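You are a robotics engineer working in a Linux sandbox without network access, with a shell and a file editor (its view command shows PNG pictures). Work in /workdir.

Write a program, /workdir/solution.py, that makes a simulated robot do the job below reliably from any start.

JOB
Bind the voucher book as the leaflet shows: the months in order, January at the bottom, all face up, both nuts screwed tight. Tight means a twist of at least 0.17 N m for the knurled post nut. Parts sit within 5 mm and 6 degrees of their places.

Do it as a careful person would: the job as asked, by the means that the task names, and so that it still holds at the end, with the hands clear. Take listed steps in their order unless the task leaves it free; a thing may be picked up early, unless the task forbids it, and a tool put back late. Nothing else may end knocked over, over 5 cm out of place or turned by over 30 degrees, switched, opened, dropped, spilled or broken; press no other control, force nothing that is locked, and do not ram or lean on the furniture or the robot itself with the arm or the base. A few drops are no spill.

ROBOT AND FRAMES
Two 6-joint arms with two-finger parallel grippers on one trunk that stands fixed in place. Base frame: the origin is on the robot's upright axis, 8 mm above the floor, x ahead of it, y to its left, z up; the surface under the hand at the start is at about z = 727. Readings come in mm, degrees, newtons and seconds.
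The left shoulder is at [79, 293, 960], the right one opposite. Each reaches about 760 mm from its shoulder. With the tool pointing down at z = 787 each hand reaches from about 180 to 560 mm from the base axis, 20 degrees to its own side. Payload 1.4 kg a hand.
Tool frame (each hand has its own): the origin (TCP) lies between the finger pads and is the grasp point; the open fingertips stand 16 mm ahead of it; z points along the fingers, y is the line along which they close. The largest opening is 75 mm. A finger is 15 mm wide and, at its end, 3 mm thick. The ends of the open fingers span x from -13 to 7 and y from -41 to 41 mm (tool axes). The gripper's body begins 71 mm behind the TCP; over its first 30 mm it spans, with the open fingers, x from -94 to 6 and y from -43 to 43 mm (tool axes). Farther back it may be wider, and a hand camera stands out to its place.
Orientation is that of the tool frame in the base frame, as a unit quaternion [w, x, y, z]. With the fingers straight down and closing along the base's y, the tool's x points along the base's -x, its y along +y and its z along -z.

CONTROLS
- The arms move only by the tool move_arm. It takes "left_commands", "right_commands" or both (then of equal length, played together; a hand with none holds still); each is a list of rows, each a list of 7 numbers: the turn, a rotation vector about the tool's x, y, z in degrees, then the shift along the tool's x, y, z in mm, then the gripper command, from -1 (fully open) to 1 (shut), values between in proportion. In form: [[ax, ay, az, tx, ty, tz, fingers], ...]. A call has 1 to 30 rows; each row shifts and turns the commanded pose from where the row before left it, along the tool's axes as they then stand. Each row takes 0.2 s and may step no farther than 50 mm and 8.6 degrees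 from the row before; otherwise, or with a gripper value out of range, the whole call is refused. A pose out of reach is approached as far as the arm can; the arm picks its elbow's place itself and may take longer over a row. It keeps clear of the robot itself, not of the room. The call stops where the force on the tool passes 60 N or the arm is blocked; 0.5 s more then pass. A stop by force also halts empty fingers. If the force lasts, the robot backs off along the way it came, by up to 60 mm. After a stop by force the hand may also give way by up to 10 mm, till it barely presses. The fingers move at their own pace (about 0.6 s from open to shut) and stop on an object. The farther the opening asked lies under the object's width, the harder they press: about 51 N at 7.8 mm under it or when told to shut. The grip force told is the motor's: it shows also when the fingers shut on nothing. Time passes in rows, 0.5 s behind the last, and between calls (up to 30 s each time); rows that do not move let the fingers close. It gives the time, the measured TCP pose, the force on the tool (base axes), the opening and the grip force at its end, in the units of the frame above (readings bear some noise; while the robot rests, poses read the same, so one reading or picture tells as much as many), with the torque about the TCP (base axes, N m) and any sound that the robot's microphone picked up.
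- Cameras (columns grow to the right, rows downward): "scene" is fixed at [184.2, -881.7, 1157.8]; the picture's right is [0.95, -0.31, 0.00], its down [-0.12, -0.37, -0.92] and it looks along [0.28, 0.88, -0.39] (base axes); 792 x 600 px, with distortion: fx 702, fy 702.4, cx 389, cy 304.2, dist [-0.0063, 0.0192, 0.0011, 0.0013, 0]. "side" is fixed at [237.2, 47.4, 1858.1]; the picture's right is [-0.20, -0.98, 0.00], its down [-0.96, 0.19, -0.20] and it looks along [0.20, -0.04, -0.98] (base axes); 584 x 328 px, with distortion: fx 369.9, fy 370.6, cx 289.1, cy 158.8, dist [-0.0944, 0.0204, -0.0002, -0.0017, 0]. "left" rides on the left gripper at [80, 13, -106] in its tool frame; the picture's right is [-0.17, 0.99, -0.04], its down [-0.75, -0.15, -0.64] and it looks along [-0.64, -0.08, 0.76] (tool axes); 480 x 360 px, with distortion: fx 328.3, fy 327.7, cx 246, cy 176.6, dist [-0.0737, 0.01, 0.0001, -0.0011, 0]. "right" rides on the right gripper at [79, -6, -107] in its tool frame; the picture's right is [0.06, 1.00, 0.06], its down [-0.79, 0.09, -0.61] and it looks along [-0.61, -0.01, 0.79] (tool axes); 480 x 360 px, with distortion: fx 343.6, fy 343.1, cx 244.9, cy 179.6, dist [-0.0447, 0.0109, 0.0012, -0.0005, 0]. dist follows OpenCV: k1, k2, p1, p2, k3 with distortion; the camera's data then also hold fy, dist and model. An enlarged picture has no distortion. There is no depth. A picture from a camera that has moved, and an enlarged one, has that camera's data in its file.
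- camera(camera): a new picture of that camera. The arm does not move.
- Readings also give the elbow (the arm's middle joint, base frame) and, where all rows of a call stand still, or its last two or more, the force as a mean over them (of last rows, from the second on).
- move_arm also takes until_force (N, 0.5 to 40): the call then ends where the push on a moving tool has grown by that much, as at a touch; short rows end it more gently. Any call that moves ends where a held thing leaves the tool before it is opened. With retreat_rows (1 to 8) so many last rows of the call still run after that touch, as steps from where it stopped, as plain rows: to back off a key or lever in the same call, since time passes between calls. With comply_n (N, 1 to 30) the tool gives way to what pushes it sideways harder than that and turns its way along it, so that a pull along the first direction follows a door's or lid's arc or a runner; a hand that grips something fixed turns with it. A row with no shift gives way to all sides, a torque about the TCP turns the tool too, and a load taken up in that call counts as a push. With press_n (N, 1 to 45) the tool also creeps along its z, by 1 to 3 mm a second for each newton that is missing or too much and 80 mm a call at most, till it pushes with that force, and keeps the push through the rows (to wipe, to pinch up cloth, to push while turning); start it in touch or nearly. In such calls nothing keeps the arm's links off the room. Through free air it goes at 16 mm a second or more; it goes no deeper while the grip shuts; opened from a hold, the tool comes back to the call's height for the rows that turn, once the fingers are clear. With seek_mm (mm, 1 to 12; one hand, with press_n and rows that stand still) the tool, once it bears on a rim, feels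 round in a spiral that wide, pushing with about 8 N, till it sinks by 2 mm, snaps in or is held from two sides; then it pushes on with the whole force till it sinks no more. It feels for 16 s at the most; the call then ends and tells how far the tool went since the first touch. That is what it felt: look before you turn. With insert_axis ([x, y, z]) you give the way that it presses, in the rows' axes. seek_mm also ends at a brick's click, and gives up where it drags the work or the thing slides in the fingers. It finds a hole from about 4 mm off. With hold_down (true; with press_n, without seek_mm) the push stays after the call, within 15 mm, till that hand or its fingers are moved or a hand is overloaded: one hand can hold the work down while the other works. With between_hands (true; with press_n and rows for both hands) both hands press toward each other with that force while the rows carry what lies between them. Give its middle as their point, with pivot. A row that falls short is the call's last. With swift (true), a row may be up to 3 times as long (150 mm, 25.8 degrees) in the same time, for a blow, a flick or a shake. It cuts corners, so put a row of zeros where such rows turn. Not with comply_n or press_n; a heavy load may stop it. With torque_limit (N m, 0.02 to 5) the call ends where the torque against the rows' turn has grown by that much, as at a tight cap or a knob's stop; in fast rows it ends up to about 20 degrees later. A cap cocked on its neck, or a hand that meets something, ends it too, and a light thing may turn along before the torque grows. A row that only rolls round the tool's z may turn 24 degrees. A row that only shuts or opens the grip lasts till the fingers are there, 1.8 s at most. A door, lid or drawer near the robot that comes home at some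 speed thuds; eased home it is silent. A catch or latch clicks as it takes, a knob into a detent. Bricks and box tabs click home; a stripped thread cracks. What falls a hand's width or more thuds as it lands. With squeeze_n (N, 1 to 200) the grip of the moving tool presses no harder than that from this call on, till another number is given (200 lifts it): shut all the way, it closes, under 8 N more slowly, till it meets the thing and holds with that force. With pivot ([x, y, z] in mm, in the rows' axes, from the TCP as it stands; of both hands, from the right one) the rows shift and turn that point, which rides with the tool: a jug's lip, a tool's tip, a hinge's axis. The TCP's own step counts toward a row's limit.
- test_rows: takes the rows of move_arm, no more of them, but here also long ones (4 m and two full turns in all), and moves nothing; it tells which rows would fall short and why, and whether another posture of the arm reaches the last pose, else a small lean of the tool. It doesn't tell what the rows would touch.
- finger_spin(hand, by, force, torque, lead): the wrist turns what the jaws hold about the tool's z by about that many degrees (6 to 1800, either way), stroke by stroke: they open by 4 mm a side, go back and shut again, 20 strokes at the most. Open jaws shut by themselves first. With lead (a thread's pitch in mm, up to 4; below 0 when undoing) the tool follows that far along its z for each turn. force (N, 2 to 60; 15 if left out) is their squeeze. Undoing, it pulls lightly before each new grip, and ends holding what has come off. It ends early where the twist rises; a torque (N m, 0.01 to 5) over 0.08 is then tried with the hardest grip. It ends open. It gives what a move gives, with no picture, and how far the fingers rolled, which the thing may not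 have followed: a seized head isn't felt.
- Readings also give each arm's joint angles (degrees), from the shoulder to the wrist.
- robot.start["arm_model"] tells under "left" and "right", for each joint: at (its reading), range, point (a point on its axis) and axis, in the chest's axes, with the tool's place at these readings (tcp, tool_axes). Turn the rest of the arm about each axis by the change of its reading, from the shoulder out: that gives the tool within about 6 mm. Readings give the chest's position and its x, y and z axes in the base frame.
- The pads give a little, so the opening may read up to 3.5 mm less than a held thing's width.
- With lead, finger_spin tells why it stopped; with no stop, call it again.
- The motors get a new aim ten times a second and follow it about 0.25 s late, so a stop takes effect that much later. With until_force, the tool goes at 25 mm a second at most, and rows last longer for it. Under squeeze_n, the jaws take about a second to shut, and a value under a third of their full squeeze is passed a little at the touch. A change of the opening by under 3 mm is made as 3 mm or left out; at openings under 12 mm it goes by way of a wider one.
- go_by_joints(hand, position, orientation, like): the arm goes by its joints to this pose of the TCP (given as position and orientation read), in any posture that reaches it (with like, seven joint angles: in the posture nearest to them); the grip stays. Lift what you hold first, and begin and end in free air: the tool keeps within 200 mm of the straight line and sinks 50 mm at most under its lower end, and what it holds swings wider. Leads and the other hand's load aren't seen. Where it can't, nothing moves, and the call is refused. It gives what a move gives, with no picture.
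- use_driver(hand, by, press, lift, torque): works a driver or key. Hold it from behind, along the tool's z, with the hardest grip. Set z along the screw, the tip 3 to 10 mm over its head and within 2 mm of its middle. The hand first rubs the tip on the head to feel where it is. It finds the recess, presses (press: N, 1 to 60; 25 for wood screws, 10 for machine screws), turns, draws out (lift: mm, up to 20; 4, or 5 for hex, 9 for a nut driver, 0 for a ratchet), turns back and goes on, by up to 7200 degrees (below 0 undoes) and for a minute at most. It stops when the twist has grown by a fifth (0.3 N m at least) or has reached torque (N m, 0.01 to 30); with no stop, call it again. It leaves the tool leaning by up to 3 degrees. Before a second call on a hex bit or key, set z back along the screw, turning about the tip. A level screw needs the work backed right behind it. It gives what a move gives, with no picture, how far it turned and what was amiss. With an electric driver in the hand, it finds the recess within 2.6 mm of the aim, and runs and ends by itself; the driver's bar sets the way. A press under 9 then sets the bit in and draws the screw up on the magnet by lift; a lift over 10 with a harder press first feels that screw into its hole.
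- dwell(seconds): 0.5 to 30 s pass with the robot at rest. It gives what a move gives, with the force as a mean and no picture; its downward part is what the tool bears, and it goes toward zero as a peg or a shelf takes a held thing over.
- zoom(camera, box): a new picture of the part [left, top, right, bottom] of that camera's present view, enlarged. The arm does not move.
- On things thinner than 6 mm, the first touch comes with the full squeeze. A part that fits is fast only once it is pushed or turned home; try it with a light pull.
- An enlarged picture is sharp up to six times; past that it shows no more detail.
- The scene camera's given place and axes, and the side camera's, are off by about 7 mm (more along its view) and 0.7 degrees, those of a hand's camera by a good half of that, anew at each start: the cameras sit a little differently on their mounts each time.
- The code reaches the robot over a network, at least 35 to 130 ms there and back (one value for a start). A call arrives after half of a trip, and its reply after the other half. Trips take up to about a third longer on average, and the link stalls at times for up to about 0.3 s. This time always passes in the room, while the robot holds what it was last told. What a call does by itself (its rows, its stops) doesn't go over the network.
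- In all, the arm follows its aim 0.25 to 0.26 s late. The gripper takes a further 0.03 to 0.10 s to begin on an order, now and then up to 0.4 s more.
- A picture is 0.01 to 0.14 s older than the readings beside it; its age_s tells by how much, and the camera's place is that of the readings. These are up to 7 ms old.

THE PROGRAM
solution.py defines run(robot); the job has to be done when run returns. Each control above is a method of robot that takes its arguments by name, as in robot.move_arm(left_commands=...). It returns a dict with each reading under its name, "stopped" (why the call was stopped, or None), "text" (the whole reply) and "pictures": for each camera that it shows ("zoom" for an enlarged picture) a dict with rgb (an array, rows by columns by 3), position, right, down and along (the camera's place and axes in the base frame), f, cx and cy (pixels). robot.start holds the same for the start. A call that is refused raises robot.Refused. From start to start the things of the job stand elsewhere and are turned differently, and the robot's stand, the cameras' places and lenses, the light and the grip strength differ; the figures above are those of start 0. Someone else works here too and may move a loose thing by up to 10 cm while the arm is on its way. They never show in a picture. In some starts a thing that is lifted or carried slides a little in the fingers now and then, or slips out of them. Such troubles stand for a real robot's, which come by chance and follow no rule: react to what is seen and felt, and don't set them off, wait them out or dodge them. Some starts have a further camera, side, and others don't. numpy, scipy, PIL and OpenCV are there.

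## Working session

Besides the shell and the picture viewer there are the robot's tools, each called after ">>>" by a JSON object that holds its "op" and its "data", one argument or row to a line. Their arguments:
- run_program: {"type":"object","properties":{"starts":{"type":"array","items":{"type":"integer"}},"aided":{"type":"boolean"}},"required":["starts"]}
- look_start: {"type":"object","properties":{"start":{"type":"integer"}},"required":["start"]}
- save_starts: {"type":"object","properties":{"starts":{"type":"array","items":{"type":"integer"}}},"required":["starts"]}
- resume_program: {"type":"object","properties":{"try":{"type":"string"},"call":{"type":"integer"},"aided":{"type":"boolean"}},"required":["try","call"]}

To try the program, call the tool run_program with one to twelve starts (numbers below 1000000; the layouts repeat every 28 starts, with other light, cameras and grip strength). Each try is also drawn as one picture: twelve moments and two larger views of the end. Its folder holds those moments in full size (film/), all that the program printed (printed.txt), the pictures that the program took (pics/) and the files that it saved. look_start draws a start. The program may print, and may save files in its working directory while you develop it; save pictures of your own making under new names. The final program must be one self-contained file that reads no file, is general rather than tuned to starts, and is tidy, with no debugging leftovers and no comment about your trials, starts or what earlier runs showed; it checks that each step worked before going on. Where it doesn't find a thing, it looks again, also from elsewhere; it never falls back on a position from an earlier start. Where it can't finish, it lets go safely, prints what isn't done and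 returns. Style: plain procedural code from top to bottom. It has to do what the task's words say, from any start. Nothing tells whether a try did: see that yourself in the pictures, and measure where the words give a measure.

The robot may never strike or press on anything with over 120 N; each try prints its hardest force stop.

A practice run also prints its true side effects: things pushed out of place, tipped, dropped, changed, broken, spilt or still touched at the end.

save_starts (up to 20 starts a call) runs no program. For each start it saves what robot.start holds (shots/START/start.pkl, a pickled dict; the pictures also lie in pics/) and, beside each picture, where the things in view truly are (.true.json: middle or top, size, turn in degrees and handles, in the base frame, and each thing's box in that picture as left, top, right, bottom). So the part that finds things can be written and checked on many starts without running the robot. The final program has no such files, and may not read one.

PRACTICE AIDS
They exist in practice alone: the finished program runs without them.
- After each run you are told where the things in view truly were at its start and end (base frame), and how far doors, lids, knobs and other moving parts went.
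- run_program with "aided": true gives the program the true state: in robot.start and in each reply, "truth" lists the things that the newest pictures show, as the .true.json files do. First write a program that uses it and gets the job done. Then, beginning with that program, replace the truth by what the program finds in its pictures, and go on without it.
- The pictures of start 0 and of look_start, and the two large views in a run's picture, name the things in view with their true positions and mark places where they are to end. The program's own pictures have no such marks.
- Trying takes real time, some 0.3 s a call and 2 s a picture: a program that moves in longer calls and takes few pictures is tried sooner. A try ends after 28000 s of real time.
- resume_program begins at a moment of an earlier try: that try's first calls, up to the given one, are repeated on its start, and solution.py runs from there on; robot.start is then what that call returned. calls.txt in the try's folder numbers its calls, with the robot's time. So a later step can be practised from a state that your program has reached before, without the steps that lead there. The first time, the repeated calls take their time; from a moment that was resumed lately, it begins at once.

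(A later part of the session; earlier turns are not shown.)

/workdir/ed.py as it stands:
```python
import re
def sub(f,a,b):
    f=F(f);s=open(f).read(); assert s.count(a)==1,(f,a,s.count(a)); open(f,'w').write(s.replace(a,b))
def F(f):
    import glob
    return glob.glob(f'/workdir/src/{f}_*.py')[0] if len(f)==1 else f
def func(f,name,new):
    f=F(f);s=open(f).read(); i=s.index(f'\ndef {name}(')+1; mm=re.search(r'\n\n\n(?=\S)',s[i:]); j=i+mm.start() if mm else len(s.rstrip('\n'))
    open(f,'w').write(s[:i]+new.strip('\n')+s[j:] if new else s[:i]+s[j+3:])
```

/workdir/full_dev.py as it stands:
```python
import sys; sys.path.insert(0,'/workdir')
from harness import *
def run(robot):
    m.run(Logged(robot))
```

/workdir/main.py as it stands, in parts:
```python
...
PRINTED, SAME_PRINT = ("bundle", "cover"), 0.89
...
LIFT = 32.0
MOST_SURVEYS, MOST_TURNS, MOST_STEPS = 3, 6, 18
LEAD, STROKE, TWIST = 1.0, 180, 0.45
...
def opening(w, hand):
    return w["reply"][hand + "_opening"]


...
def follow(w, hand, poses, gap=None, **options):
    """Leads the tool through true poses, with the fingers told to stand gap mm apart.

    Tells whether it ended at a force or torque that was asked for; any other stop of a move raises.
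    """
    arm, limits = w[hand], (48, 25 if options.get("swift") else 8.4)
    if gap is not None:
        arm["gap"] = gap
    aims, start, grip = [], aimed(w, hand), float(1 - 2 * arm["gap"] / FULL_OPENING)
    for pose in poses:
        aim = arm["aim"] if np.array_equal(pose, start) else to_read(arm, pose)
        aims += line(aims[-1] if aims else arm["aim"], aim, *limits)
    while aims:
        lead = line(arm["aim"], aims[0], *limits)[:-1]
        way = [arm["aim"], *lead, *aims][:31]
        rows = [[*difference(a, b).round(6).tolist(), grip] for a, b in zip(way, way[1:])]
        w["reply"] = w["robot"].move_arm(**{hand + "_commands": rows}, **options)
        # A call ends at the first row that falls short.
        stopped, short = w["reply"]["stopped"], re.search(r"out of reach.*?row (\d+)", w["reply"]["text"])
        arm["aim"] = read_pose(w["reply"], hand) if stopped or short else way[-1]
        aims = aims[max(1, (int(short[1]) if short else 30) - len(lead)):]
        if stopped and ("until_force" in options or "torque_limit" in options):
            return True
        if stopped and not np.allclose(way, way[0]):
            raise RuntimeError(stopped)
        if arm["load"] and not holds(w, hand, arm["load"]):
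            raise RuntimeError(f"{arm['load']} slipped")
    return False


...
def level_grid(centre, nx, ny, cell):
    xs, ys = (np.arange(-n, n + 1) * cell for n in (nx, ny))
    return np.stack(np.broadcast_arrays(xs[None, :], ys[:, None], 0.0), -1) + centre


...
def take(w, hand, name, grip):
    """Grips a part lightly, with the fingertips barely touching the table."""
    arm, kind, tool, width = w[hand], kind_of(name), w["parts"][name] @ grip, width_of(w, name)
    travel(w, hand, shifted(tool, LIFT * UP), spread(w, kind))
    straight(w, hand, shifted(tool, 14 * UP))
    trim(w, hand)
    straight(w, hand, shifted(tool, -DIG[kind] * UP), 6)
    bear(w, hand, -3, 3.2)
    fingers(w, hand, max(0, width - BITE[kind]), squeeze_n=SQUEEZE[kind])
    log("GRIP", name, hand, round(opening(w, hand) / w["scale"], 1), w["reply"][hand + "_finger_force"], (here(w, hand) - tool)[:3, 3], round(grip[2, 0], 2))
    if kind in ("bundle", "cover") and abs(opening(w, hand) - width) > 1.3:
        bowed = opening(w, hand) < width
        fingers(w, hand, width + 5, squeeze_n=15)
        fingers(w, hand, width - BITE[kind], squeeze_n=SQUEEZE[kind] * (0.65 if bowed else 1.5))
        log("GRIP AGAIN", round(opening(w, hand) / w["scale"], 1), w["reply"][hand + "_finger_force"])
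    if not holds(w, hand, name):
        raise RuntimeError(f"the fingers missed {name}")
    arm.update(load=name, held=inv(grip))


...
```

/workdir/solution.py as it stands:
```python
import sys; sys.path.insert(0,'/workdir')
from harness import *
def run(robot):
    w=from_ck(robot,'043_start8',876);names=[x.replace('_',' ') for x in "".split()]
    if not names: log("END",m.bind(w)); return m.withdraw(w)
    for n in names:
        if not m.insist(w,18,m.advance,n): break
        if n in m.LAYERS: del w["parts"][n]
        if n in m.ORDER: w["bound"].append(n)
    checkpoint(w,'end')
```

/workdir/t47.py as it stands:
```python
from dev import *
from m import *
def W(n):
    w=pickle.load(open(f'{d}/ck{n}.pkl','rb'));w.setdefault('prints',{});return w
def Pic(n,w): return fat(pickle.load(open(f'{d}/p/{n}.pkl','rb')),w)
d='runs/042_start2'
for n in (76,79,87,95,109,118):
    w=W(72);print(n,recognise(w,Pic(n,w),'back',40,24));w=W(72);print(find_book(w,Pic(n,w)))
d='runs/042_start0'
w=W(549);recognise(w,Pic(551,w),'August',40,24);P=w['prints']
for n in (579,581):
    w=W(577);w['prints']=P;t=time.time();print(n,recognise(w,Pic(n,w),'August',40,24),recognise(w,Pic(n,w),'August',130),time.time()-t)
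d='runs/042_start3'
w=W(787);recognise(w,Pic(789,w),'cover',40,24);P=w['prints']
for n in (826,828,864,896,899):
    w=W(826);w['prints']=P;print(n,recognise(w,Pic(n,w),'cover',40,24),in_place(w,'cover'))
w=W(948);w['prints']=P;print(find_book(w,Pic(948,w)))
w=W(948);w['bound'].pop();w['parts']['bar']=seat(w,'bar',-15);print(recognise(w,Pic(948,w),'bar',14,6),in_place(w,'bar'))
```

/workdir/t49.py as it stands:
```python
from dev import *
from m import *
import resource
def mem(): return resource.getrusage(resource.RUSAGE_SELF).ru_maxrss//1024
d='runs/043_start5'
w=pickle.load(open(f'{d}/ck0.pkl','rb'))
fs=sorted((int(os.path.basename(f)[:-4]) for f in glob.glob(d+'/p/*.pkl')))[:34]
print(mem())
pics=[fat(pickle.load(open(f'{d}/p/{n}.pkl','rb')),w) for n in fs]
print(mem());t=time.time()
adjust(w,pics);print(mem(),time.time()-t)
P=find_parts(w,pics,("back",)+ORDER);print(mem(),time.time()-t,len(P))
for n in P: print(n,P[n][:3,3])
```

```bash
cd /workdir; sed 's/  */ /g; s/move_arm //' runs/044_start8/log.txt | grep -v -E "camera|zoom" | sed "s/{'swift': True, 'squeeze_n': 25, 'torque_limit': 0.12}/STROKE/" | grep -E "^[A-Z]|STROKE" | cut -c1-150
```

```text
CK 876 ('first nut',) 1346
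BOOK 0.98 [ 0.45 2.93 -0.67 1.48 1.39 0.01]
SEEN first nut 0.91 [ 0. 0. 0. 17.22 -5.76 -1.12]
STEP first nut bind left
GRIP first nut left 23.4 25.0 [-1.26 -0.04 -0.6 ] 0.0
NUT 0.96 [-3.08 -1.54 0.66] [3.43 0.22 2.6 ]
NUT 1.0 [-2.09 -2.51 0.33] [3.27 0.11 2.92]
TIP [-1.12 1.44 0. ] 0.5
OVER [-0.07 -0.13 4.77]
DOWN [-0.14 0.35 -2.05] 4.1
PULL 1.9 -5.6 [-0.06 0.58 -1.95]
NUT 0.89 [-0.2 -0.81 -0.04] [ 0.6 -2.58 5. ]
GAP 5.5
 #905 t=1554.0 l n=11 STROKE p=[336.3, 65.4, 893.5] F=[1.0, -1.0, 2.6] M=[-0.21, -0.07, 0.06] gap=25.0 grip=21.8 
NUT 0.9 [-0.25 -0.3 -0.5 ] [-0.08 -0.58 5.68]
GAP 4.8
 #909 t=1560.9 l n=11 STROKE p=[336.6, 65.7, 892.2] F=[1.7, -1.0, 3.6] M=[-0.05, -0.09, 0.06] gap=25.0 grip=24.2 
NUT 0.92 [ 0.31 -0.04 0.21] [-0.16 -1.85 3.39]
GAP 4.3
 #913 t=1567.9 l n=11 STROKE p=[336.3, 65.6, 891.5] F=[1.9, -2.2, 0.5] M=[-0.02, 0.08, 0.06] gap=25.0 grip=25.0 
NUT 0.9 [-0.27 0.07 -0.43] [-0.47 -0.13 5.64]
GAP 3.6
 #917 t=1575.2 l n=11 STROKE p=[336.1, 65.6, 891.2] F=[1.4, -1.5, 1.0] M=[-0.11, -0.15, 0.05] gap=25.0 grip=24.0 
NUT 0.94 [ 0.08 -0.19 0.42] [-0.2 -4.26 4.91]
GAP 3.3
 #921 t=1582.4 l n=11 STROKE p=[336.2, 66.0, 891.5] F=[0.6, -1.0, 4.2] M=[0.18, 0.1, 0.04] gap=25.0 grip=24.6 
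NUT 0.92 [0.03 0.1 0.33] [-0.55 -2.36 5.65]
GAP 2.9
 #925 t=1589.6 l n=11 STROKE p=[336.0, 65.7, 891.2] F=[2.8, -1.9, 2.4] M=[-0.02, 0.18, 0.06] gap=25.0 grip=24.8 
NUT 0.9 [-0.14 -0.05 0.1 ] [ 0.4 -2.35 4.59]
GAP 2.4
 #929 t=1596.8 l n=11 STROKE p=[335.2, 64.9, 889.7] F=[2.4, -1.6, 1.5] M=[-0.19, 0.05, 0.05] gap=24.6 grip=24.1 
NUT 0.94 [-0.01 0.22 -0.19] [-0.83 -3.25 5.43]
GAP 1.8
 #933 t=1603.6 l n=11 STROKE p=[335.7, 66.5, 889.5] F=[0.0, 1.7, 0.2] M=[0.01, 0.02, 0.05] gap=25.0 grip=24.8 
NUT 0.9 [-0.18 0.26 0.08] [ 0.29 -3.1 4.57]
GAP 1.3
 #937 t=1610.6 l n=11 STROKE p=[335.5, 66.2, 889.2] F=[2.6, -3.2, 0.4] M=[0.02, -0.02, 0.05] gap=24.6 grip=24.0 
NUT 0.92 [-0.01 -0.05 0.04] [ 0.17 -3.78 5.43]
GAP 0.8
 #941 t=1617.8 l n=11 STROKE p=[335.3, 65.4, 888.8] F=[1.0, -1.2, 2.5] M=[-0.23, -0.13, 0.02] gap=24.6 grip=23.6 
NUT 0.94 [-0.33 0.05 -0.04] [ 0.4 -3.79 4.49]
GAP 0.3
 #945 t=1625.0 l n=11 STROKE p=[334.9, 65.7, 888.2] F=[4.6, -3.5, 1.6] M=[0.02, 0.26, 0.11] gap=25.0 grip=24.2 
NUT 0.96 [-0.21 0.05 -0.11] [ 0.06 -4.37 5.7 ]
GAP -0.3
 #949 t=1630.2 l n=11 STROKE p=[340.2, 71.1, 888.0] F=[3.3, -1.3, 3.7] M=[0.1, -0.01, -0.09] gap=25.3 grip=22.5 stopped in row 5 (left hand): the torq
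NUT 0.9 [-0.41 -0.35 -0.03] [-0.07 -0.53 5.23]
TWIST 0.59 21
CK 962 ('second nut',) 2203
BOOK 0.99 [-0.24 0.03 0.94 -1.44 -1.16 -1.22]
SEEN second nut 0.94 [ 0. 0. -0. -2.34 0.4 -3.1 ]
STEP second nut carry left
GRIP second nut left 24.0 22.2 [1.4 3.23 0.16] 0.42
CK 975 ('second nut',) 2381
BOOK 0.99 [-0.05 -0.63 -3.35 2.39 -4.09 -1.93]
SEEN second nut 0.96 [-0. 0. 14.89 -7.57 -3.7 0.68]
STEP second nut bind left
GRIP second nut left 23.7 24.8 [-0.07 1.13 0.16] 0.0
NUT 0.95 [ 0.08 -1.71 -0.89] [-1.71 0.07 4.15]
NUT 0.99 [ 1.46 1.28 -1.22] [-1.94 0.06 4.47]
TIP [ 1.6 -1.76 0. ] 0.39
OVER [-0.73 0.18 3.89]
DOWN [-0.39 0.26 -3.24] 6.4
PULL 1.5 -3.2 [ 0.72 1.19 -2.96]
PULL 1.5 -6.3 [ 0.34 0.85 -2.55]
NUT 0.86 [-0.37 -0.74 1.14] [ 0.21 -0.64 3.01]
GAP 5.0
 #1007 t=1708.4 l n=11 STROKE p=[301.2, -19.3, 893.0] F=[1.4, -3.1, 2.3] M=[0.0, -0.09, 0.0] gap=24.6 grip=23.6 
NUT 0.83 [-0.26 -0.26 0.33] [-0.37 -0.44 4.17]
GAP 4.6
 #1011 t=1715.8 l n=11 STROKE p=[301.5, -19.2, 892.7] F=[1.2, -1.7, 3.8] M=[-0.21, -0.04, 0.03] gap=25.0 grip=24.4 
NUT 0.85 [ 0.21 -0.24 0.14] [-0.29 0.23 4.66]
GAP 4.2
 #1015 t=1722.2 l n=11 STROKE p=[300.4, -19.6, 892.8] F=[1.2, -2.3, 2.7] M=[-0.2, -0.04, 0.01] gap=25.0 grip=24.4 
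NUT 0.87 [-0.11 -0.22 0.16] [-0.12 0.42 3.73]
GAP 3.7
 #1019 t=1728.6 l n=11 STROKE p=[301.4, -19.3, 891.5] F=[0.8, -2.0, 1.7] M=[0.0, -0.13, 0.01] gap=25.0 grip=24.3 
NUT 0.86 [ 0.01 0.07 -0.04] [-0.62 0.57 3.76]
GAP 3.2
 #1023 t=1735.0 l n=11 STROKE p=[301.4, -19.1, 891.3] F=[0.8, -2.9, 3.3] M=[-0.01, -0.12, 0.04] gap=25.0 grip=24.2 
NUT 0.88 [ 0.11 -0.18 0.05] [-0.17 -0.24 4.46]
GAP 2.7
 #1027 t=1741.7 l n=11 STROKE p=[302.1, -20.3, 890.4] F=[0.7, -2.7, 1.0] M=[-0.15, -0.03, 0.05] gap=25.0 grip=24.9 
NUT 0.91 [-0.32 -0.14 0.16] [-0.28 1.08 3.16]
GAP 2.2
 #1031 t=1748.1 l n=11 STROKE p=[301.3, -20.0, 888.8] F=[2.5, -2.6, 0.3] M=[-0.09, -0.11, 0.04] gap=25.0 grip=24.9 
NUT 0.87 [ 0.11 -0.05 0.12] [-1.07 0.91 5.07]
GAP 1.8
 #1035 t=1754.7 l n=11 STROKE p=[301.9, -19.2, 890.2] F=[1.5, -2.4, 3.2] M=[0.0, -0.11, 0.06] gap=25.0 grip=25.0 
NUT 0.87 [ 0.35 0.06 -0.16] [-0.6 1.38 4.01]
GAP 1.2
 #1039 t=1762.0 l n=11 STROKE p=[301.8, -20.2, 889.4] F=[1.2, -3.0, 1.6] M=[-0.03, -0.12, 0.03] gap=25.0 grip=25.2 
NUT 0.92 [-0.62 -0.67 0.1 ] [1.91 0.64 4.13]
GAP 0.7
 #1043 t=1768.4 l n=11 STROKE p=[301.8, -20.4, 888.8] F=[1.1, -1.6, 3.4] M=[-0.14, -0.02, 0.06] gap=25.0 grip=24.9 
NUT 0.89 [ 0. -0.01 0.02] [-0.22 0.36 3.85]
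GAP 0.2
 #1047 t=1775.1 l n=11 STROKE p=[301.7, -20.0, 888.2] F=[1.8, -2.3, 1.0] M=[-0.14, -0.11, 0.12] gap=25.0 grip=24.5 
NUT 0.89 [ 0.12 -0. 0.07] [0.44 1.06 4.46]
GAP -0.3
 #1051 t=1780.4 l n=11 STROKE p=[306.1, -16.4, 887.3] F=[2.5, -2.1, 2.7] M=[0.08, -0.01, -0.14] gap=24.6 grip=22.4 stopped in row 5 (left hand): the t
NUT 0.89 [ 0.16 -0.14 0.24] [-0.46 -2.26 4.29]
TWIST 0.69 21
CK 1063 ('first nut',) 3896
BOOK 0.99 [-0.24 -0.21 0.8 -0.27 -1.01 -2.5 ]
NUT 0.96 [ 1.31 -0.2 -0.09] [-0.73 -6.79 29.16]
NUT 0.93 [-1.09 0. -0.77] [ 1.77 -0.35 9.87]
TWIST 0.56 21
END None
```

```bash
cd /workdir && for s in 4 5 6; do echo == $s; W=130 ./S 043_start$s | grep -v "^NUT" | awk '/^CK/{if(m)print b; if(m)k=1; else if(k){print b;k=0}; b="";m=0} {if($1!="OVER"&&$1!~/^#/)b=b"\n"$0} /MISHAP/&&!/nut isn/{m=1}' | grep -v '^$' | cut -c1-90; done
```

```text
== 4
CK 325 ('June',) 1101
SEEN June 0.99 [-0.63 -0.32 -0.27 2.32 -1.76 0.82]
STEP June bind left
GRIP June left 55.9 5.8 [-0.63 -1.54 0.52] 0.42
HELD 0.97 [-0.6 0.25 0.23 -1.09 0.13 -0.3 ]
HELD 0.96 [0.06 0.01 -0.01 -0. -0.03 -0.01]
TIPS [0. -0.16 0. -0.32] [0.69 0.78] 80.2
HELD 0.97 [0.09 -0.16 -0.05 -0.09 0.03 0.06]
DOWN [-0.08 -1.15 -4.94 -0.64 -0.99 -4.67]
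HELD 0.87 [0.2 0.28 -0.02 0.11 0.07 -0.18]
DEEP [0.45 -1.06 -13.22 -0.14 -0.89 -13.31]
MISHAP stopped in row 8 (left hand): the held thing left the tool; the commanded pose is n
PRINT June 0.99 [25.98 6.43 -1.84 0.12 -0.43 20.12]
HEIGHTS [34.14 24.92]
CK 351 ('June',) 1148
PRINT June 0.99 [0.35 -0.07 0.34 -1.26 0.19 -0.32]
SEEN second nut 0.93 [-0. -0. -0. -1.11 0.17 -1.85]
HEIGHTS [34.04 25.11]
CK 503 ('November',) 1441
SEEN November 0.99 [0.06 -0.03 0.02 2.25 -1.34 -1. ]
STEP November carry left
GRIP November left 53.4 2.0 [-0.96 -0.31 -0.39] 0.0
GRIP AGAIN 56.1 3.3
MISHAP stopped in row 5 (left hand): the held thing left the tool; the commanded pose is n
CK 516 ('November',) 1457
SEEN November 1.0 [-0.3 -0.56 1.13 -36.07 3.4 -0.76]
SEEN November 1.0 [0.1 0.48 0.14 -0.04 0.79 -0.29]
STEP November bind left
GRIP November left 55.9 4.5 [0.12 -0.14 0.19] 0.42
HELD 0.96 [-0.56 0.05 -0.16 -0.19 0.1 -0.29]
HELD 0.95 [0.19 0.1 -0.05 0.03 -0.01 0.01]
TIPS [0.48 0.32 0.64 0.32] [0.68 0.76] 80.0
HELD 0.98 [-0.39 0.32 0.2 0.13 0.05 -0.04]
DOWN [0.52 -0.36 -4.32 0.66 -0.39 -4.74]
HELD 0.93 [0.08 -0.32 -0.13 -0.12 -0.01 0.08]
DEEP [0.91 0.44 -13.38 0.52 0.55 -13.33]
PRINT November 1.0 [0.1 0.04 0.11 -0.99 0.26 -1.09]
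HEIGHTS [-1.12 -1.17]
CK 661 ('cover',) 1694
SEEN cover 0.88 [-0.74 -0.05 -7.77 -3.73 4.01 -1.63]
STEP cover carry left
GRIP cover left 58.0 12.6 [0.59 -1.39 1.74] 0.0
MISHAP stopped in row 3 (left hand): the held thing left the tool; the commanded pose is n
CK 673 ('cover',) 1706
SEEN cover 0.9 [-0.73 -0.06 2.4 3.35 2.91 -0.76]
STEP cover carry left
GRIP cover left 57.4 11.4 [-0.34 0.51 1.45] 0.0
CK 711 ('bar',) 1774
SEEN bar 0.77 [0.02 -0.63 2.78 0.79 0.98 -1.38]
STEP bar carry left
GRIP bar left 6.3 0.1 [3.76 -0.1 -0.35] -0.63
MISHAP the fingers missed bar
CK 720 ('bar',) 1787
SEEN bar 0.9 [-0.53 -10.26 -7.36 1.18 10.8 -2.47]
STEP bar push left
== 5
CK 144 ('back',) 965
SEEN back 0.95 [-0. 0. -0.04 -0.15 -0.4 1.87]
SEEN second nut 0.79 [0. 0. 0. -0.61 0.77 2.19]
STEP back carry left
GRIP back left 0.0 43.6 [-21.93 10.24 6.68] -0.5
MISHAP the fingers missed back
CK 154 ('back',) 994
SEEN back 0.96 [0. -0. -0.22 2.32 -1.47 -0.81]
STEP back carry left
GRIP back left 0.0 44.2 [-32.61 8.73 3.6 ] -0.5
MISHAP the fingers missed back
CK 163 ('back',) 1006
SEEN back 0.97 [0. -0. -0.85 0.73 -6. -3.22]
STEP back carry left
GRIP back left 5.1 57.1 [-4.1 1.06 -3.17] -0.5
SEEN back 0.97 [-0. -0. 0.64 3.03 6.99 1.07]
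CK 646 ('November',) 1753
SEEN November 0.96 [-0.07 0.22 -0.19 0.93 -1.26 -0.51]
STEP November carry left
GRIP November left 55.1 3.6 [-1.42 -1.74 -1.33] 0.0
MISHAP stopped in row 3 (left hand): the held thing left the tool; the commanded pose is n
CK 662 ('November',) 1778
SEEN November 0.99 [-0.17 -0.03 0.68 -2.69 -0.07 1.03]
STEP November bind left
GRIP November left 53.8 4.8 [-0.95 -1.72 -1.04] 0.42
GRIP AGAIN 56.3 7.5
HELD 0.71 [1.17 1.53 0.31 0.28 0.43 1.72]
HELD 0.78 [0.76 -0. -0.14 -0.04 -0.05 -0.01]
TIPS [-0.32 0. 0. 0.16] [0.67 0.78] 79.7
HELD 0.9 [-3.28 5.65 0.42 1.02 0.03 0.92]
DOWN [-0.74 -0.28 -0.49 -0.21 -0.15 -8.21]
HELD 0.72 [1.95 -0.86 -0.38 -0.44 0.06 0.29]
TIPS [0.16 0.16 0. 0.16] [0.72 0.8 ] 80.1
HELD 0.89 [0.41 2.82 0.12 0.42 -0.08 0.19]
DOWN [-0.73 -1.34 -2.89 -0.91 -1.15 -6.31]
HELD 0.8 [0.1 0.86 0.16 0.23 -0.02 0.1 ]
DEEP [0.18 -0.77 -13.14 0.07 -0.69 -14.55]
PRINT November 0.99 [-0.39 -0.39 -0.56 1.71 0.36 -0.03]
HEIGHTS [-0.43 0.12]
== 6
CK 260 ('February',) 981
SEEN February 0.98 [-0.06 -0.25 14.69 -20.18 -6.92 -3.61]
STEP February carry left
GRIP February left 56.3 6.6 [0.15 -1.31 3.3 ] -0.66
MISHAP stopped in row 8 (left hand): the held thing left the tool; the commanded pose is n
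CK 275 ('February',) 1000
SEEN April 0.99 [-0.02 0.22 0.18 -1.36 -0.37 2.63]
STEP April carry left
GRIP April left 56.0 7.0 [-0.69 -1.04 -2.86] 0.0
CK 419 ('May',) 1267
SEEN May 0.99 [0.18 0.19 -0.12 1.79 0.84 0.52]
STEP May carry right
GRIP May right 55.8 9.5 [0.16 -1.03 -0.48] 0.0
MISHAP stopped in row 3 (right hand): the held thing left the tool; the commanded pose is 
CK 436 ('May',) 1294
SEEN May 0.99 [0.05 -0.04 -0.56 -0.35 -0.66 0.47]
STEP May carry right
GRIP May right 54.1 12.2 [0.69 1.29 -0.87] 0.0
GRIP AGAIN 56.0 5.9
```

```bash
cd /workdir && for s in 8; do echo == $s; W=130 ./S 043_start$s | grep -v "^NUT" | awk '/^CK/{if(m)print b; b="";m=0} {if($1!="OVER"&&$1!~/^#/)b=b"\n"$0} /MISHAP|BOOK/&&!/nut isn/{m=1}' | grep -v '^$' | cut -c1-90; done; for s in 1 2 4 5 6 8; do grep "^STEP" runs/043_start$s/log.txt | awk '{printf "%s-%s ", substr($2,1,3), substr($(NF-1),1,1)}'; echo; done
```

```text
== 8
CK 127 ('January',) 800
SEEN January 0.99 [-0.17 0.07 -0.06 -0.01 0.34 -1.03]
STEP January bind left
GRIP January left 55.7 5.6 [-2.03 -0.35 0.85] 0.42
MISHAP January slipped
CK 465 ('August',) 1373
SEEN August 1.0 [-0.01 -0.11 1.44 1.64 -3.21 0.21]
STEP August carry left
GRIP August left 54.4 0.0 [6.03 1.98 8.52] 0.42
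GRIP AGAIN 54.4 0.4
MISHAP the fingers missed August
CK 546 ('October',) 1516
SEEN October 1.0 [0.36 0.26 0.23 -0.57 -1.24 1.92]
STEP October carry right
GRIP October right 54.4 7.8 [-2.57 -0.33 0.66] 0.0
GRIP AGAIN 54.7 8.0
MISHAP stopped in row 3 (right hand): the held thing left the tool; the commanded pose is 
CK 578 ('October',) 1555
SEEN October 1.0 [0.18 -0.17 -0.33 -7.07 9.17 0.57]
STEP October bind left
GRIP October left 55.7 5.3 [-1.83 -0.15 1.34] 0.42
MISHAP stopped in row 8 (left hand): the held thing left the tool; the commanded pose is n
CK 627 ('November',) 1635
SEEN November 1.0 [1.01 0.68 -0. 1.82 2.17 -4.92]
STEP November bind left
GRIP November left 53.5 4.4 [-1.54 -1.31 0.9 ] 0.42
GRIP AGAIN 53.5 4.9
HELD 0.68 [-5.6 -9.61 -0.39 0.83 1. -2.89]
HELD 0.7 [2.53 0.88 0.17 0.11 -0.09 -0.53]
TIPS [-2.88 7.04 -1.76 -1.28] [0.1 0.67] 87.4
BOOK 0.99 [-0.64 0.13 -0.15 -0.34 -1.57 -1.87]
CK 653 ('November',) 1676
SEEN November 0.99 [-0. -0.13 0.58 -8.25 3.53 -0. ]
STEP November bind left
GRIP November left 52.6 4.5 [-2.41 1.23 1.7 ] 0.42
GRIP AGAIN 53.8 4.3
HELD 0.61 [-5.58 -9.04 -0.37 1.84 0.95 -2.6 ]
HELD 0.68 [5.43 10.94 0.04 0.61 -0.45 6.48]
TIPS [2.88 7.52 0.64 -1.92] [0.11 0.62] 89.2
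BOOK 0.99 [-0.47 -0. 0.07 0.31 0.99 -1.07]
CK 972 ('second nut',) 3176
SEEN second nut 0.92 [-0. 0. 15.05 -7.34 0.33 1.99]
STEP second nut bind left
GRIP second nut left 23.4 24.1 [-0.62 -0.81 -1.22] 0.0
TIP [6.4 7.52 0. ] 0.23
BOOK 0.99 [-0.07 -0.4 -18.95 -8.2 -1.58 -2.57]
bac-c Jan-c Jan-b Feb-p Feb-p Feb-p Feb-p Feb-d Feb-c Feb-b Mar-c Mar-b Apr-b May-p May-p May-c May-b Jun-b Jul-b Aug-p Aug-p Aug-b Sep-c Sep-b Oct-c Oct-b Nov-c Nov-b Dec-p Dec-d Dec-c Dec-b cov-p cov-b bar-c bar-b fir-b sec-b 
bac-c Jan-c Jan-b Feb-p Feb-p Feb-c Feb-c Feb-b Mar-c Mar-b Apr-b May-c May-b Jun-b Jul-c Jul-b Aug-p Aug-p Aug-b Sep-b Oct-c Oct-b Nov-b Dec-c Dec-b cov-c cov-b bar-p bar-b fir-b sec-b 
bac-c Jan-c Jan-b Feb-p Feb-c Feb-b Mar-c Mar-b Apr-b May-p May-p May-p May-c May-b Jun-b Jul-c Jul-b Aug-p Aug-b Sep-b Oct-c Oct-b Nov-c Nov-b Dec-p Dec-p Dec-p Dec-c Dec-b sec-c fir-c cov-p cov-c cov-c cov-b bar-c bar-p bar-c bar-b fir-b sec-b 
bac-c bac-c bac-c Jan-c Jan-b Feb-c Feb-b Mar-c Mar-b Apr-b May-p May-p May-p May-p May-p May-c May-b Jun-b Jul-c Jul-b Aug-c Aug-b Sep-c Sep-b Oct-c Oct-b Nov-c Nov-b Dec-p Dec-c Dec-b cov-b bar-c bar-b fir-b sec-b 
bac-c Jan-c Jan-b Feb-p Feb-p Feb-p Feb-p Feb-p Feb-p Feb-p Feb-p Feb-p Feb-c Apr-c Nov-p Feb-p Feb-c Feb-b Mar-c Mar-b Apr-b May-c May-c May-b Jun-b Jul-c Jul-b Aug-p Aug-b Sep-c Sep-b Oct-c Oct-b Nov-p Nov-c Nov-b Dec-p Dec-c Dec-b cov-p cov-c cov-b bar-p bar-c bar-b fir-b sec-b 
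bac-c Jan-c Jan-b Jan-b Jan-b Feb-p Feb-p Feb-p Feb-c Feb-b Mar-c Mar-b Apr-b May-c May-b Jun-b Jul-c Jul-b Aug-p Aug-p Aug-c Aug-c Aug-b Sep-b Oct-c Oct-c Oct-b Oct-b Nov-b Nov-b Nov-b Dec-p Dec-c Dec-b cov-p cov-c cov-b bar-p bar-c bar-b fir-b sec-c sec-b sec-b 
```

```bash
cd /workdir && grep -h "^GRIP [A-Z][a-z]" runs/04[23]*/log.txt | awk '{a[$2]=a[$2]" "$4"/"$5} END{for(k in a)print k,a[k]}'; ./L 043_start8 | sed -n '/^CK 627/,/^CK 653/p' | cut -c1-150; ./P 043_start8 628-700 5 320
```

```text
July  55.9/5.1 56.2/4.9 55.5/7.6 55.5/5.8 55.7/5.7 56.1/6.2 56.1/5.9 55.9/5.0 56.1/6.6 56.3/5.7 56.3/7.1 55.5/12.7 56.0/6.0 55.7/5.4 55.7/5.8
February  55.9/4.2 56.2/5.2 55.9/5.9 55.9/5.0 55.5/6.7 55.5/5.3 55.7/6.5 55.7/6.0 55.7/5.6 56.1/6.3 56.1/6.2 56.1/5.9 55.9/5.1 56.1/5.2 56.3/6.8 56.3/6.0 56.3/6.6 56.0/5.1 56.0/4.7 55.7/6.4 55.7/5.7
December  55.9/6.3 55.9/5.1 55.5/5.5 55.7/3.6 55.7/6.3 55.7/5.7 55.7/5.5 56.1/5.8 56.1/6.0 55.9/5.4 56.1/5.6 56.3/5.4 56.3/6.5 56.0/6.0 56.0/5.3 55.7/5.5 55.7/5.3
May  55.9/4.2 55.9/5.0 55.3/11.0 55.5/5.6 55.5/5.6 55.7/5.1 55.7/5.7 56.1/6.1 56.1/5.3 55.9/5.6 56.1/5.0 56.3/6.2 56.3/6.5 55.8/9.5 54.1/12.2 56.0/6.0 55.7/5.6 55.7/5.5
August  56.5/5.3 55.5/5.7 55.9/5.5 56.1/6.2 55.9/7.0 54.3/6.6 56.3/8.2 56.1/6.2 54.4/0.0 55.7/8.9 55.7/9.2
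November  57.2/5.3 53.6/2.7 53.9/4.5 53.2/4.4 54.2/2.8 53.9/5.5 54.3/5.1 53.4/2.0 55.9/4.5 55.1/3.6 53.8/4.8 51.9/2.4 54.1/4.4 53.5/4.4 52.6/4.5 53.8/4.8
September  56.2/5.4 55.4/6.6 55.5/5.9 55.7/7.4 55.7/6.0 56.1/5.4 55.9/5.3 55.1/9.6 56.3/6.5 55.3/8.5 56.0/6.3 55.7/5.2
June  55.9/5.5 55.5/5.6 55.7/5.0 56.1/5.8 55.9/5.8 56.3/6.9 56.0/5.7 55.7/4.9
March  55.9/5.8 56.2/5.9 55.5/5.9 55.5/5.8 54.4/7.7 55.7/5.5 56.1/6.0 56.1/5.8 55.9/5.6 56.1/5.3 54.3/9.1 56.3/5.6 56.0/5.6 56.0/5.9 55.7/6.2 55.7/5.4
January  54.6/6.8 56.2/5.9 55.7/4.3 55.7/21.8 55.7/6.0 55.7/3.8 55.7/5.4 55.7/5.8 55.7/5.6 55.7/5.2 55.7/5.4 55.7/5.8 55.7/4.1 55.7/11.2 55.7/5.8 55.7/4.2 55.7/5.5 55.7/3.8 54.5/8.3 55.5/7.8 55.7/8.0 55.7/5.3 55.2/7.4 56.1/5.6 54.5/7.9 55.9/4.8 56.2/5.6 56.3/6.8 54.3/7.1 56.0/4.1 55.7/5.8 55.7/8.2 55.7/5.6 54.1/13.7
April  55.9/8.8 55.5/5.7 55.7/8.1 56.1/5.8 55.9/5.1 56.3/5.9 56.0/7.0 56.0/5.8 55.7/5.5
October  55.5/7.2 55.9/5.5 55.5/3.5 55.5/6.1 55.5/8.6 55.7/8.7 54.6/8.5 56.1/5.3 55.9/6.1 56.1/5.4 55.9/6.5 56.3/6.8 56.0/5.5 56.0/6.2 54.4/7.8 55.3/7.4 55.7/5.3 55.7/5.6
CK 627 ('November',) 1635
 #628 t=1125.3 l n=26 p=[511.4, 449.2, 819.7] F=[-3.0, -1.7, 0.6]  gap=73.6 grip=0.1 
SEEN November 1.0 [ 1.01 0.68 -0. 1.82 2.17 -4.92]
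STEP November bind left
 #630 t=1126.6 l n=2 p=[513.3, 450.1, 796.2] F=[-1.2, 0.5, 1.1]  gap=73.6 grip=0.0 
 #631 t=1127.5 l n=1 p=[514.5, 450.8, 777.1] F=[-1.8, -2.4, 0.9]  gap=73.6 grip=0.0 
 #632 t=1128.7 l n=3 p=[512.5, 450.9, 763.6] F=[-2.6, -0.7, 5.5]  gap=73.6 grip=0.1 
 #633 t=1129.5 l n=1 p=[512.2, 450.8, 764.4] F=[1.4, 2.7, 4.7]  gap=73.6 grip=0.0 
 #634 t=1130.3 l n=1 p=[512.2, 450.7, 764.9] F=[4.6, 3.4, 2.2]  gap=73.6 grip=0.1 
 #635 t=1132.5 l n=3 {'squeeze_n': 5} p=[511.0, 450.2, 764.2] F=[-1.12, 0.1, 2.08]  gap=56.3 grip=4.4 
GRIP November left 53.5 4.4 [-1.54 -1.31 0.9 ] 0.42
 #636 t=1133.9 l n=3 {'squeeze_n': 15} p=[512.9, 451.1, 764.6] F=[1.74, 2.75, 3.28]  gap=64.3 grip=0.2 
 #637 t=1135.5 l n=3 {'squeeze_n': 3.25} p=[510.7, 450.7, 764.6] F=[1.29, 2.35, 2.79]  gap=56.3 grip=4.9 stopped in row 2 (left hand): the held thing 
GRIP AGAIN 53.5 4.9
 #638 t=1136.7 l n=3 p=[511.2, 451.1, 792.4] F=[0.9, -0.5, -0.5]  gap=56.3 grip=4.5 
 #639 t=1143.6 l n=30 p=[293.1, 82.0, 928.7] F=[2.1, -1.0, 0.6]  gap=56.3 grip=4.3 
 #640 t=1144.6 l n=2 p=[268.4, 74.3, 927.7] F=[0.6, -0.1, 1.7]  gap=56.3 grip=4.4 
HELD 0.68 [-5.6 -9.61 -0.39 0.83 1. -2.89]
 #642 t=1146.7 l n=4 p=[267.0, 23.4, 919.1] F=[-2.0, 0.9, -0.4]  gap=56.3 grip=4.7 
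HELD 0.7 [ 2.53 0.88 0.17 0.11 -0.09 -0.53]
TIPS [-2.88 7.04 -1.76 -1.28] [0.1 0.67] 87.4
 #646 t=1148.2 l n=1 p=[266.3, 24.3, 923.5] F=[-0.5, 0.1, -1.5]  gap=56.3 grip=5.1 
 #647 t=1153.3 l n=20 p=[323.4, -140.2, 805.3] F=[1.6, -1.9, 0.0]  gap=56.3 grip=5.1 
 #648 t=1154.9 l n=5 p=[321.5, -141.1, 772.1] F=[-1.0, 1.6, 1.8]  gap=56.3 grip=4.2 
 #649 t=1156.3 l n=3 p=[320.8, -141.4, 772.3] F=[0.32, -0.43, 0.46]  gap=74.2 grip=0.2 
 #650 t=1157.3 l n=2 p=[318.7, -139.7, 799.8] F=[1.2, -2.0, -1.9]  gap=74.2 grip=0.0 
 #651 t=1158.1 r n=1 p=[284.3, -417.6, 965.7] F=[0.37, 0.04, -0.03]  gap=74.6 grip=0.2 
 #652 t=1162.7 l n=19 p=[316.9, 64.5, 931.7] F=[1.2, -1.0, -0.5]  gap=74.2 grip=0.0 
BOOK 0.99 [-0.64 0.13 -0.15 -0.34 -1.57 -1.87]
CK 653 ('November',) 1676
```

View /workdir/v/a.jpg

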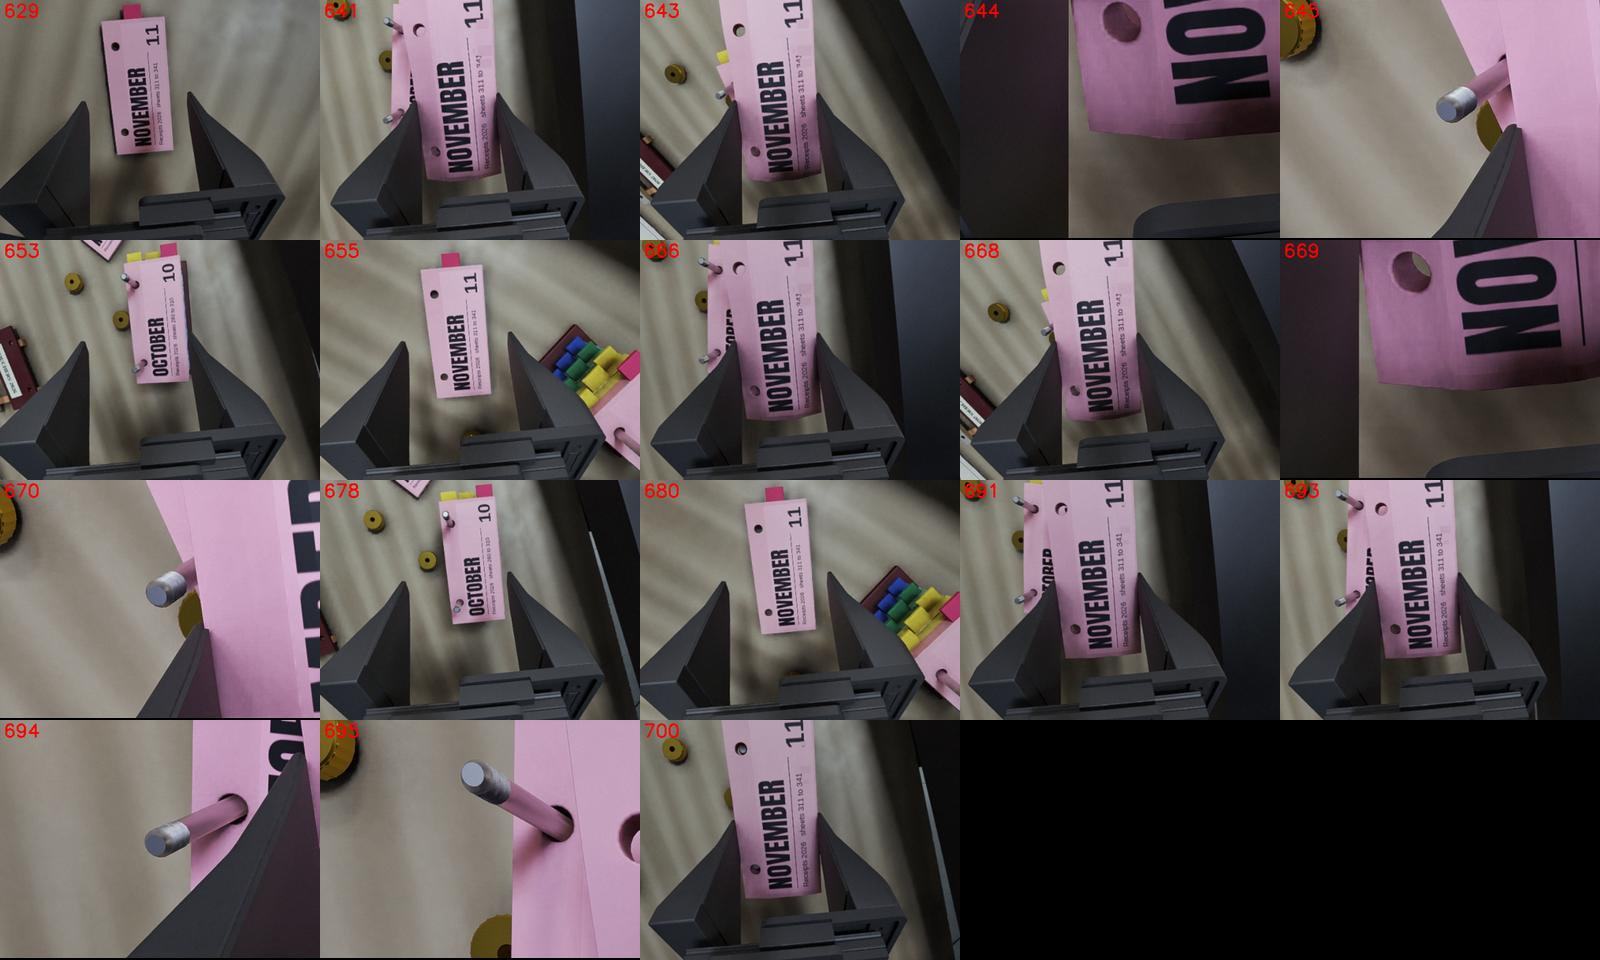

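```bash
cd /workdir && python - <<'E'
from ed import *
sub('i','''    if kind in ("bundle", "cover") and abs(opening(w, hand) - width) > 1.3:
        bowed = opening(w, hand) < width
''','''    for share in (0.65, 0.55, 0.45):
        if kind not in PRINTED or abs(opening(w, hand) - width) < 1.3:
            break
        bowed = opening(w, hand) < width
''')
sub('i','(0.65 if bowed else 1.5)','(share if bowed else 1.5)')
sub('a','= 3, 6, 18','= 3, 6, 26')
sub('c','''    xs, ys = (np.arange(-n, n + 1) * cell for n in (nx, ny))
    return np.stack(np.broadcast_arrays(xs[None, :], ys[:, None], 0.0), -1) + centre
''','''    xs, ys, zs = (np.float32(np.arange(-n, n + 1) * cell + middle) for n, middle in zip((nx, ny, 0), centre))
    return np.stack(np.broadcast_arrays(xs[None, :], ys[:, None], zs), -1)
''')
E
python t49.py; python t47.py | tail -22; python dev.py; cp full_dev.py solution.py; cp -r src bak/src_045
```

```text
94
212
21 [739.85  98.61   0.42   1.78]
29 [742.26  98.     0.39   1.8 ]
45 [741.84  97.76   0.48   1.61]
240 69.37973022460938
month costs [ 0.01 -0.15  0.17 -0.03  0.11  0.07  0.37  0.31  0.77  0.46  1.03  0.86] 12
351 116.38358116149902 17
back [466.67 206.28 747.22]
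cover [599.7  186.55 756.9 ]
June [300.96 541.97 751.38]
September [287.62 311.98 750.3 ]
April [473.75 426.55 748.3 ]
August [575.14 378.17 747.97]
July [386.94  -8.95 750.91]
January [559.52  39.86 752.08]
December [657.67  46.43 749.94]
March [ 489.76 -198.24  749.5 ]
October [ 623.56 -147.77  748.25]
November [402.15 593.38 751.15]
May [ 738.53 -104.92  749.08]
February [499.67 601.04 749.19]
bar [656.16 209.47 758.73]
first nut [390.89  93.82 757.14]
second nut [369.67 217.53 756.05]
581 False False 8.386998414993286
SEEN cover 0.9 [ 0.68  0.51  0.52 -0.77  0.96 -1.37]
PRINT cover 0.99 [-0.2  -0.82 -0.68  1.44 -0.99 -1.91]
HEIGHTS [-2.59 -1.44]
826 True True
PRINT cover 0.99 [-0.34 -0.49 -0.74  2.02 -1.51 -2.57]
HEIGHTS [-3.08 -2.39]
828 True True
PRINT cover 1.0 [ 0.19 -1.08 -0.51  0.01  0.73 -2.34]
HEIGHTS [-3.09 -1.58]
864 True True
PRINT cover 0.99 [-0.08 -0.26 -0.21  0.4  -0.6  -2.32]
HEIGHTS [-2.57 -2.21]
896 True True
PRINT cover 0.99 [-0.14 -1.57 -0.79  0.75 -1.72 -3.11]
HEIGHTS [-4.31 -2.12]
899 True True
BOOK 0.73 [ -1.03  -4.76   0.15 -23.47  26.47  26.99]
False
SEEN bar 0.9 [-0.   -0.05  0.01  0.32 -0.42  0.06]
HEIGHTS [0.2  0.28]
True True
```

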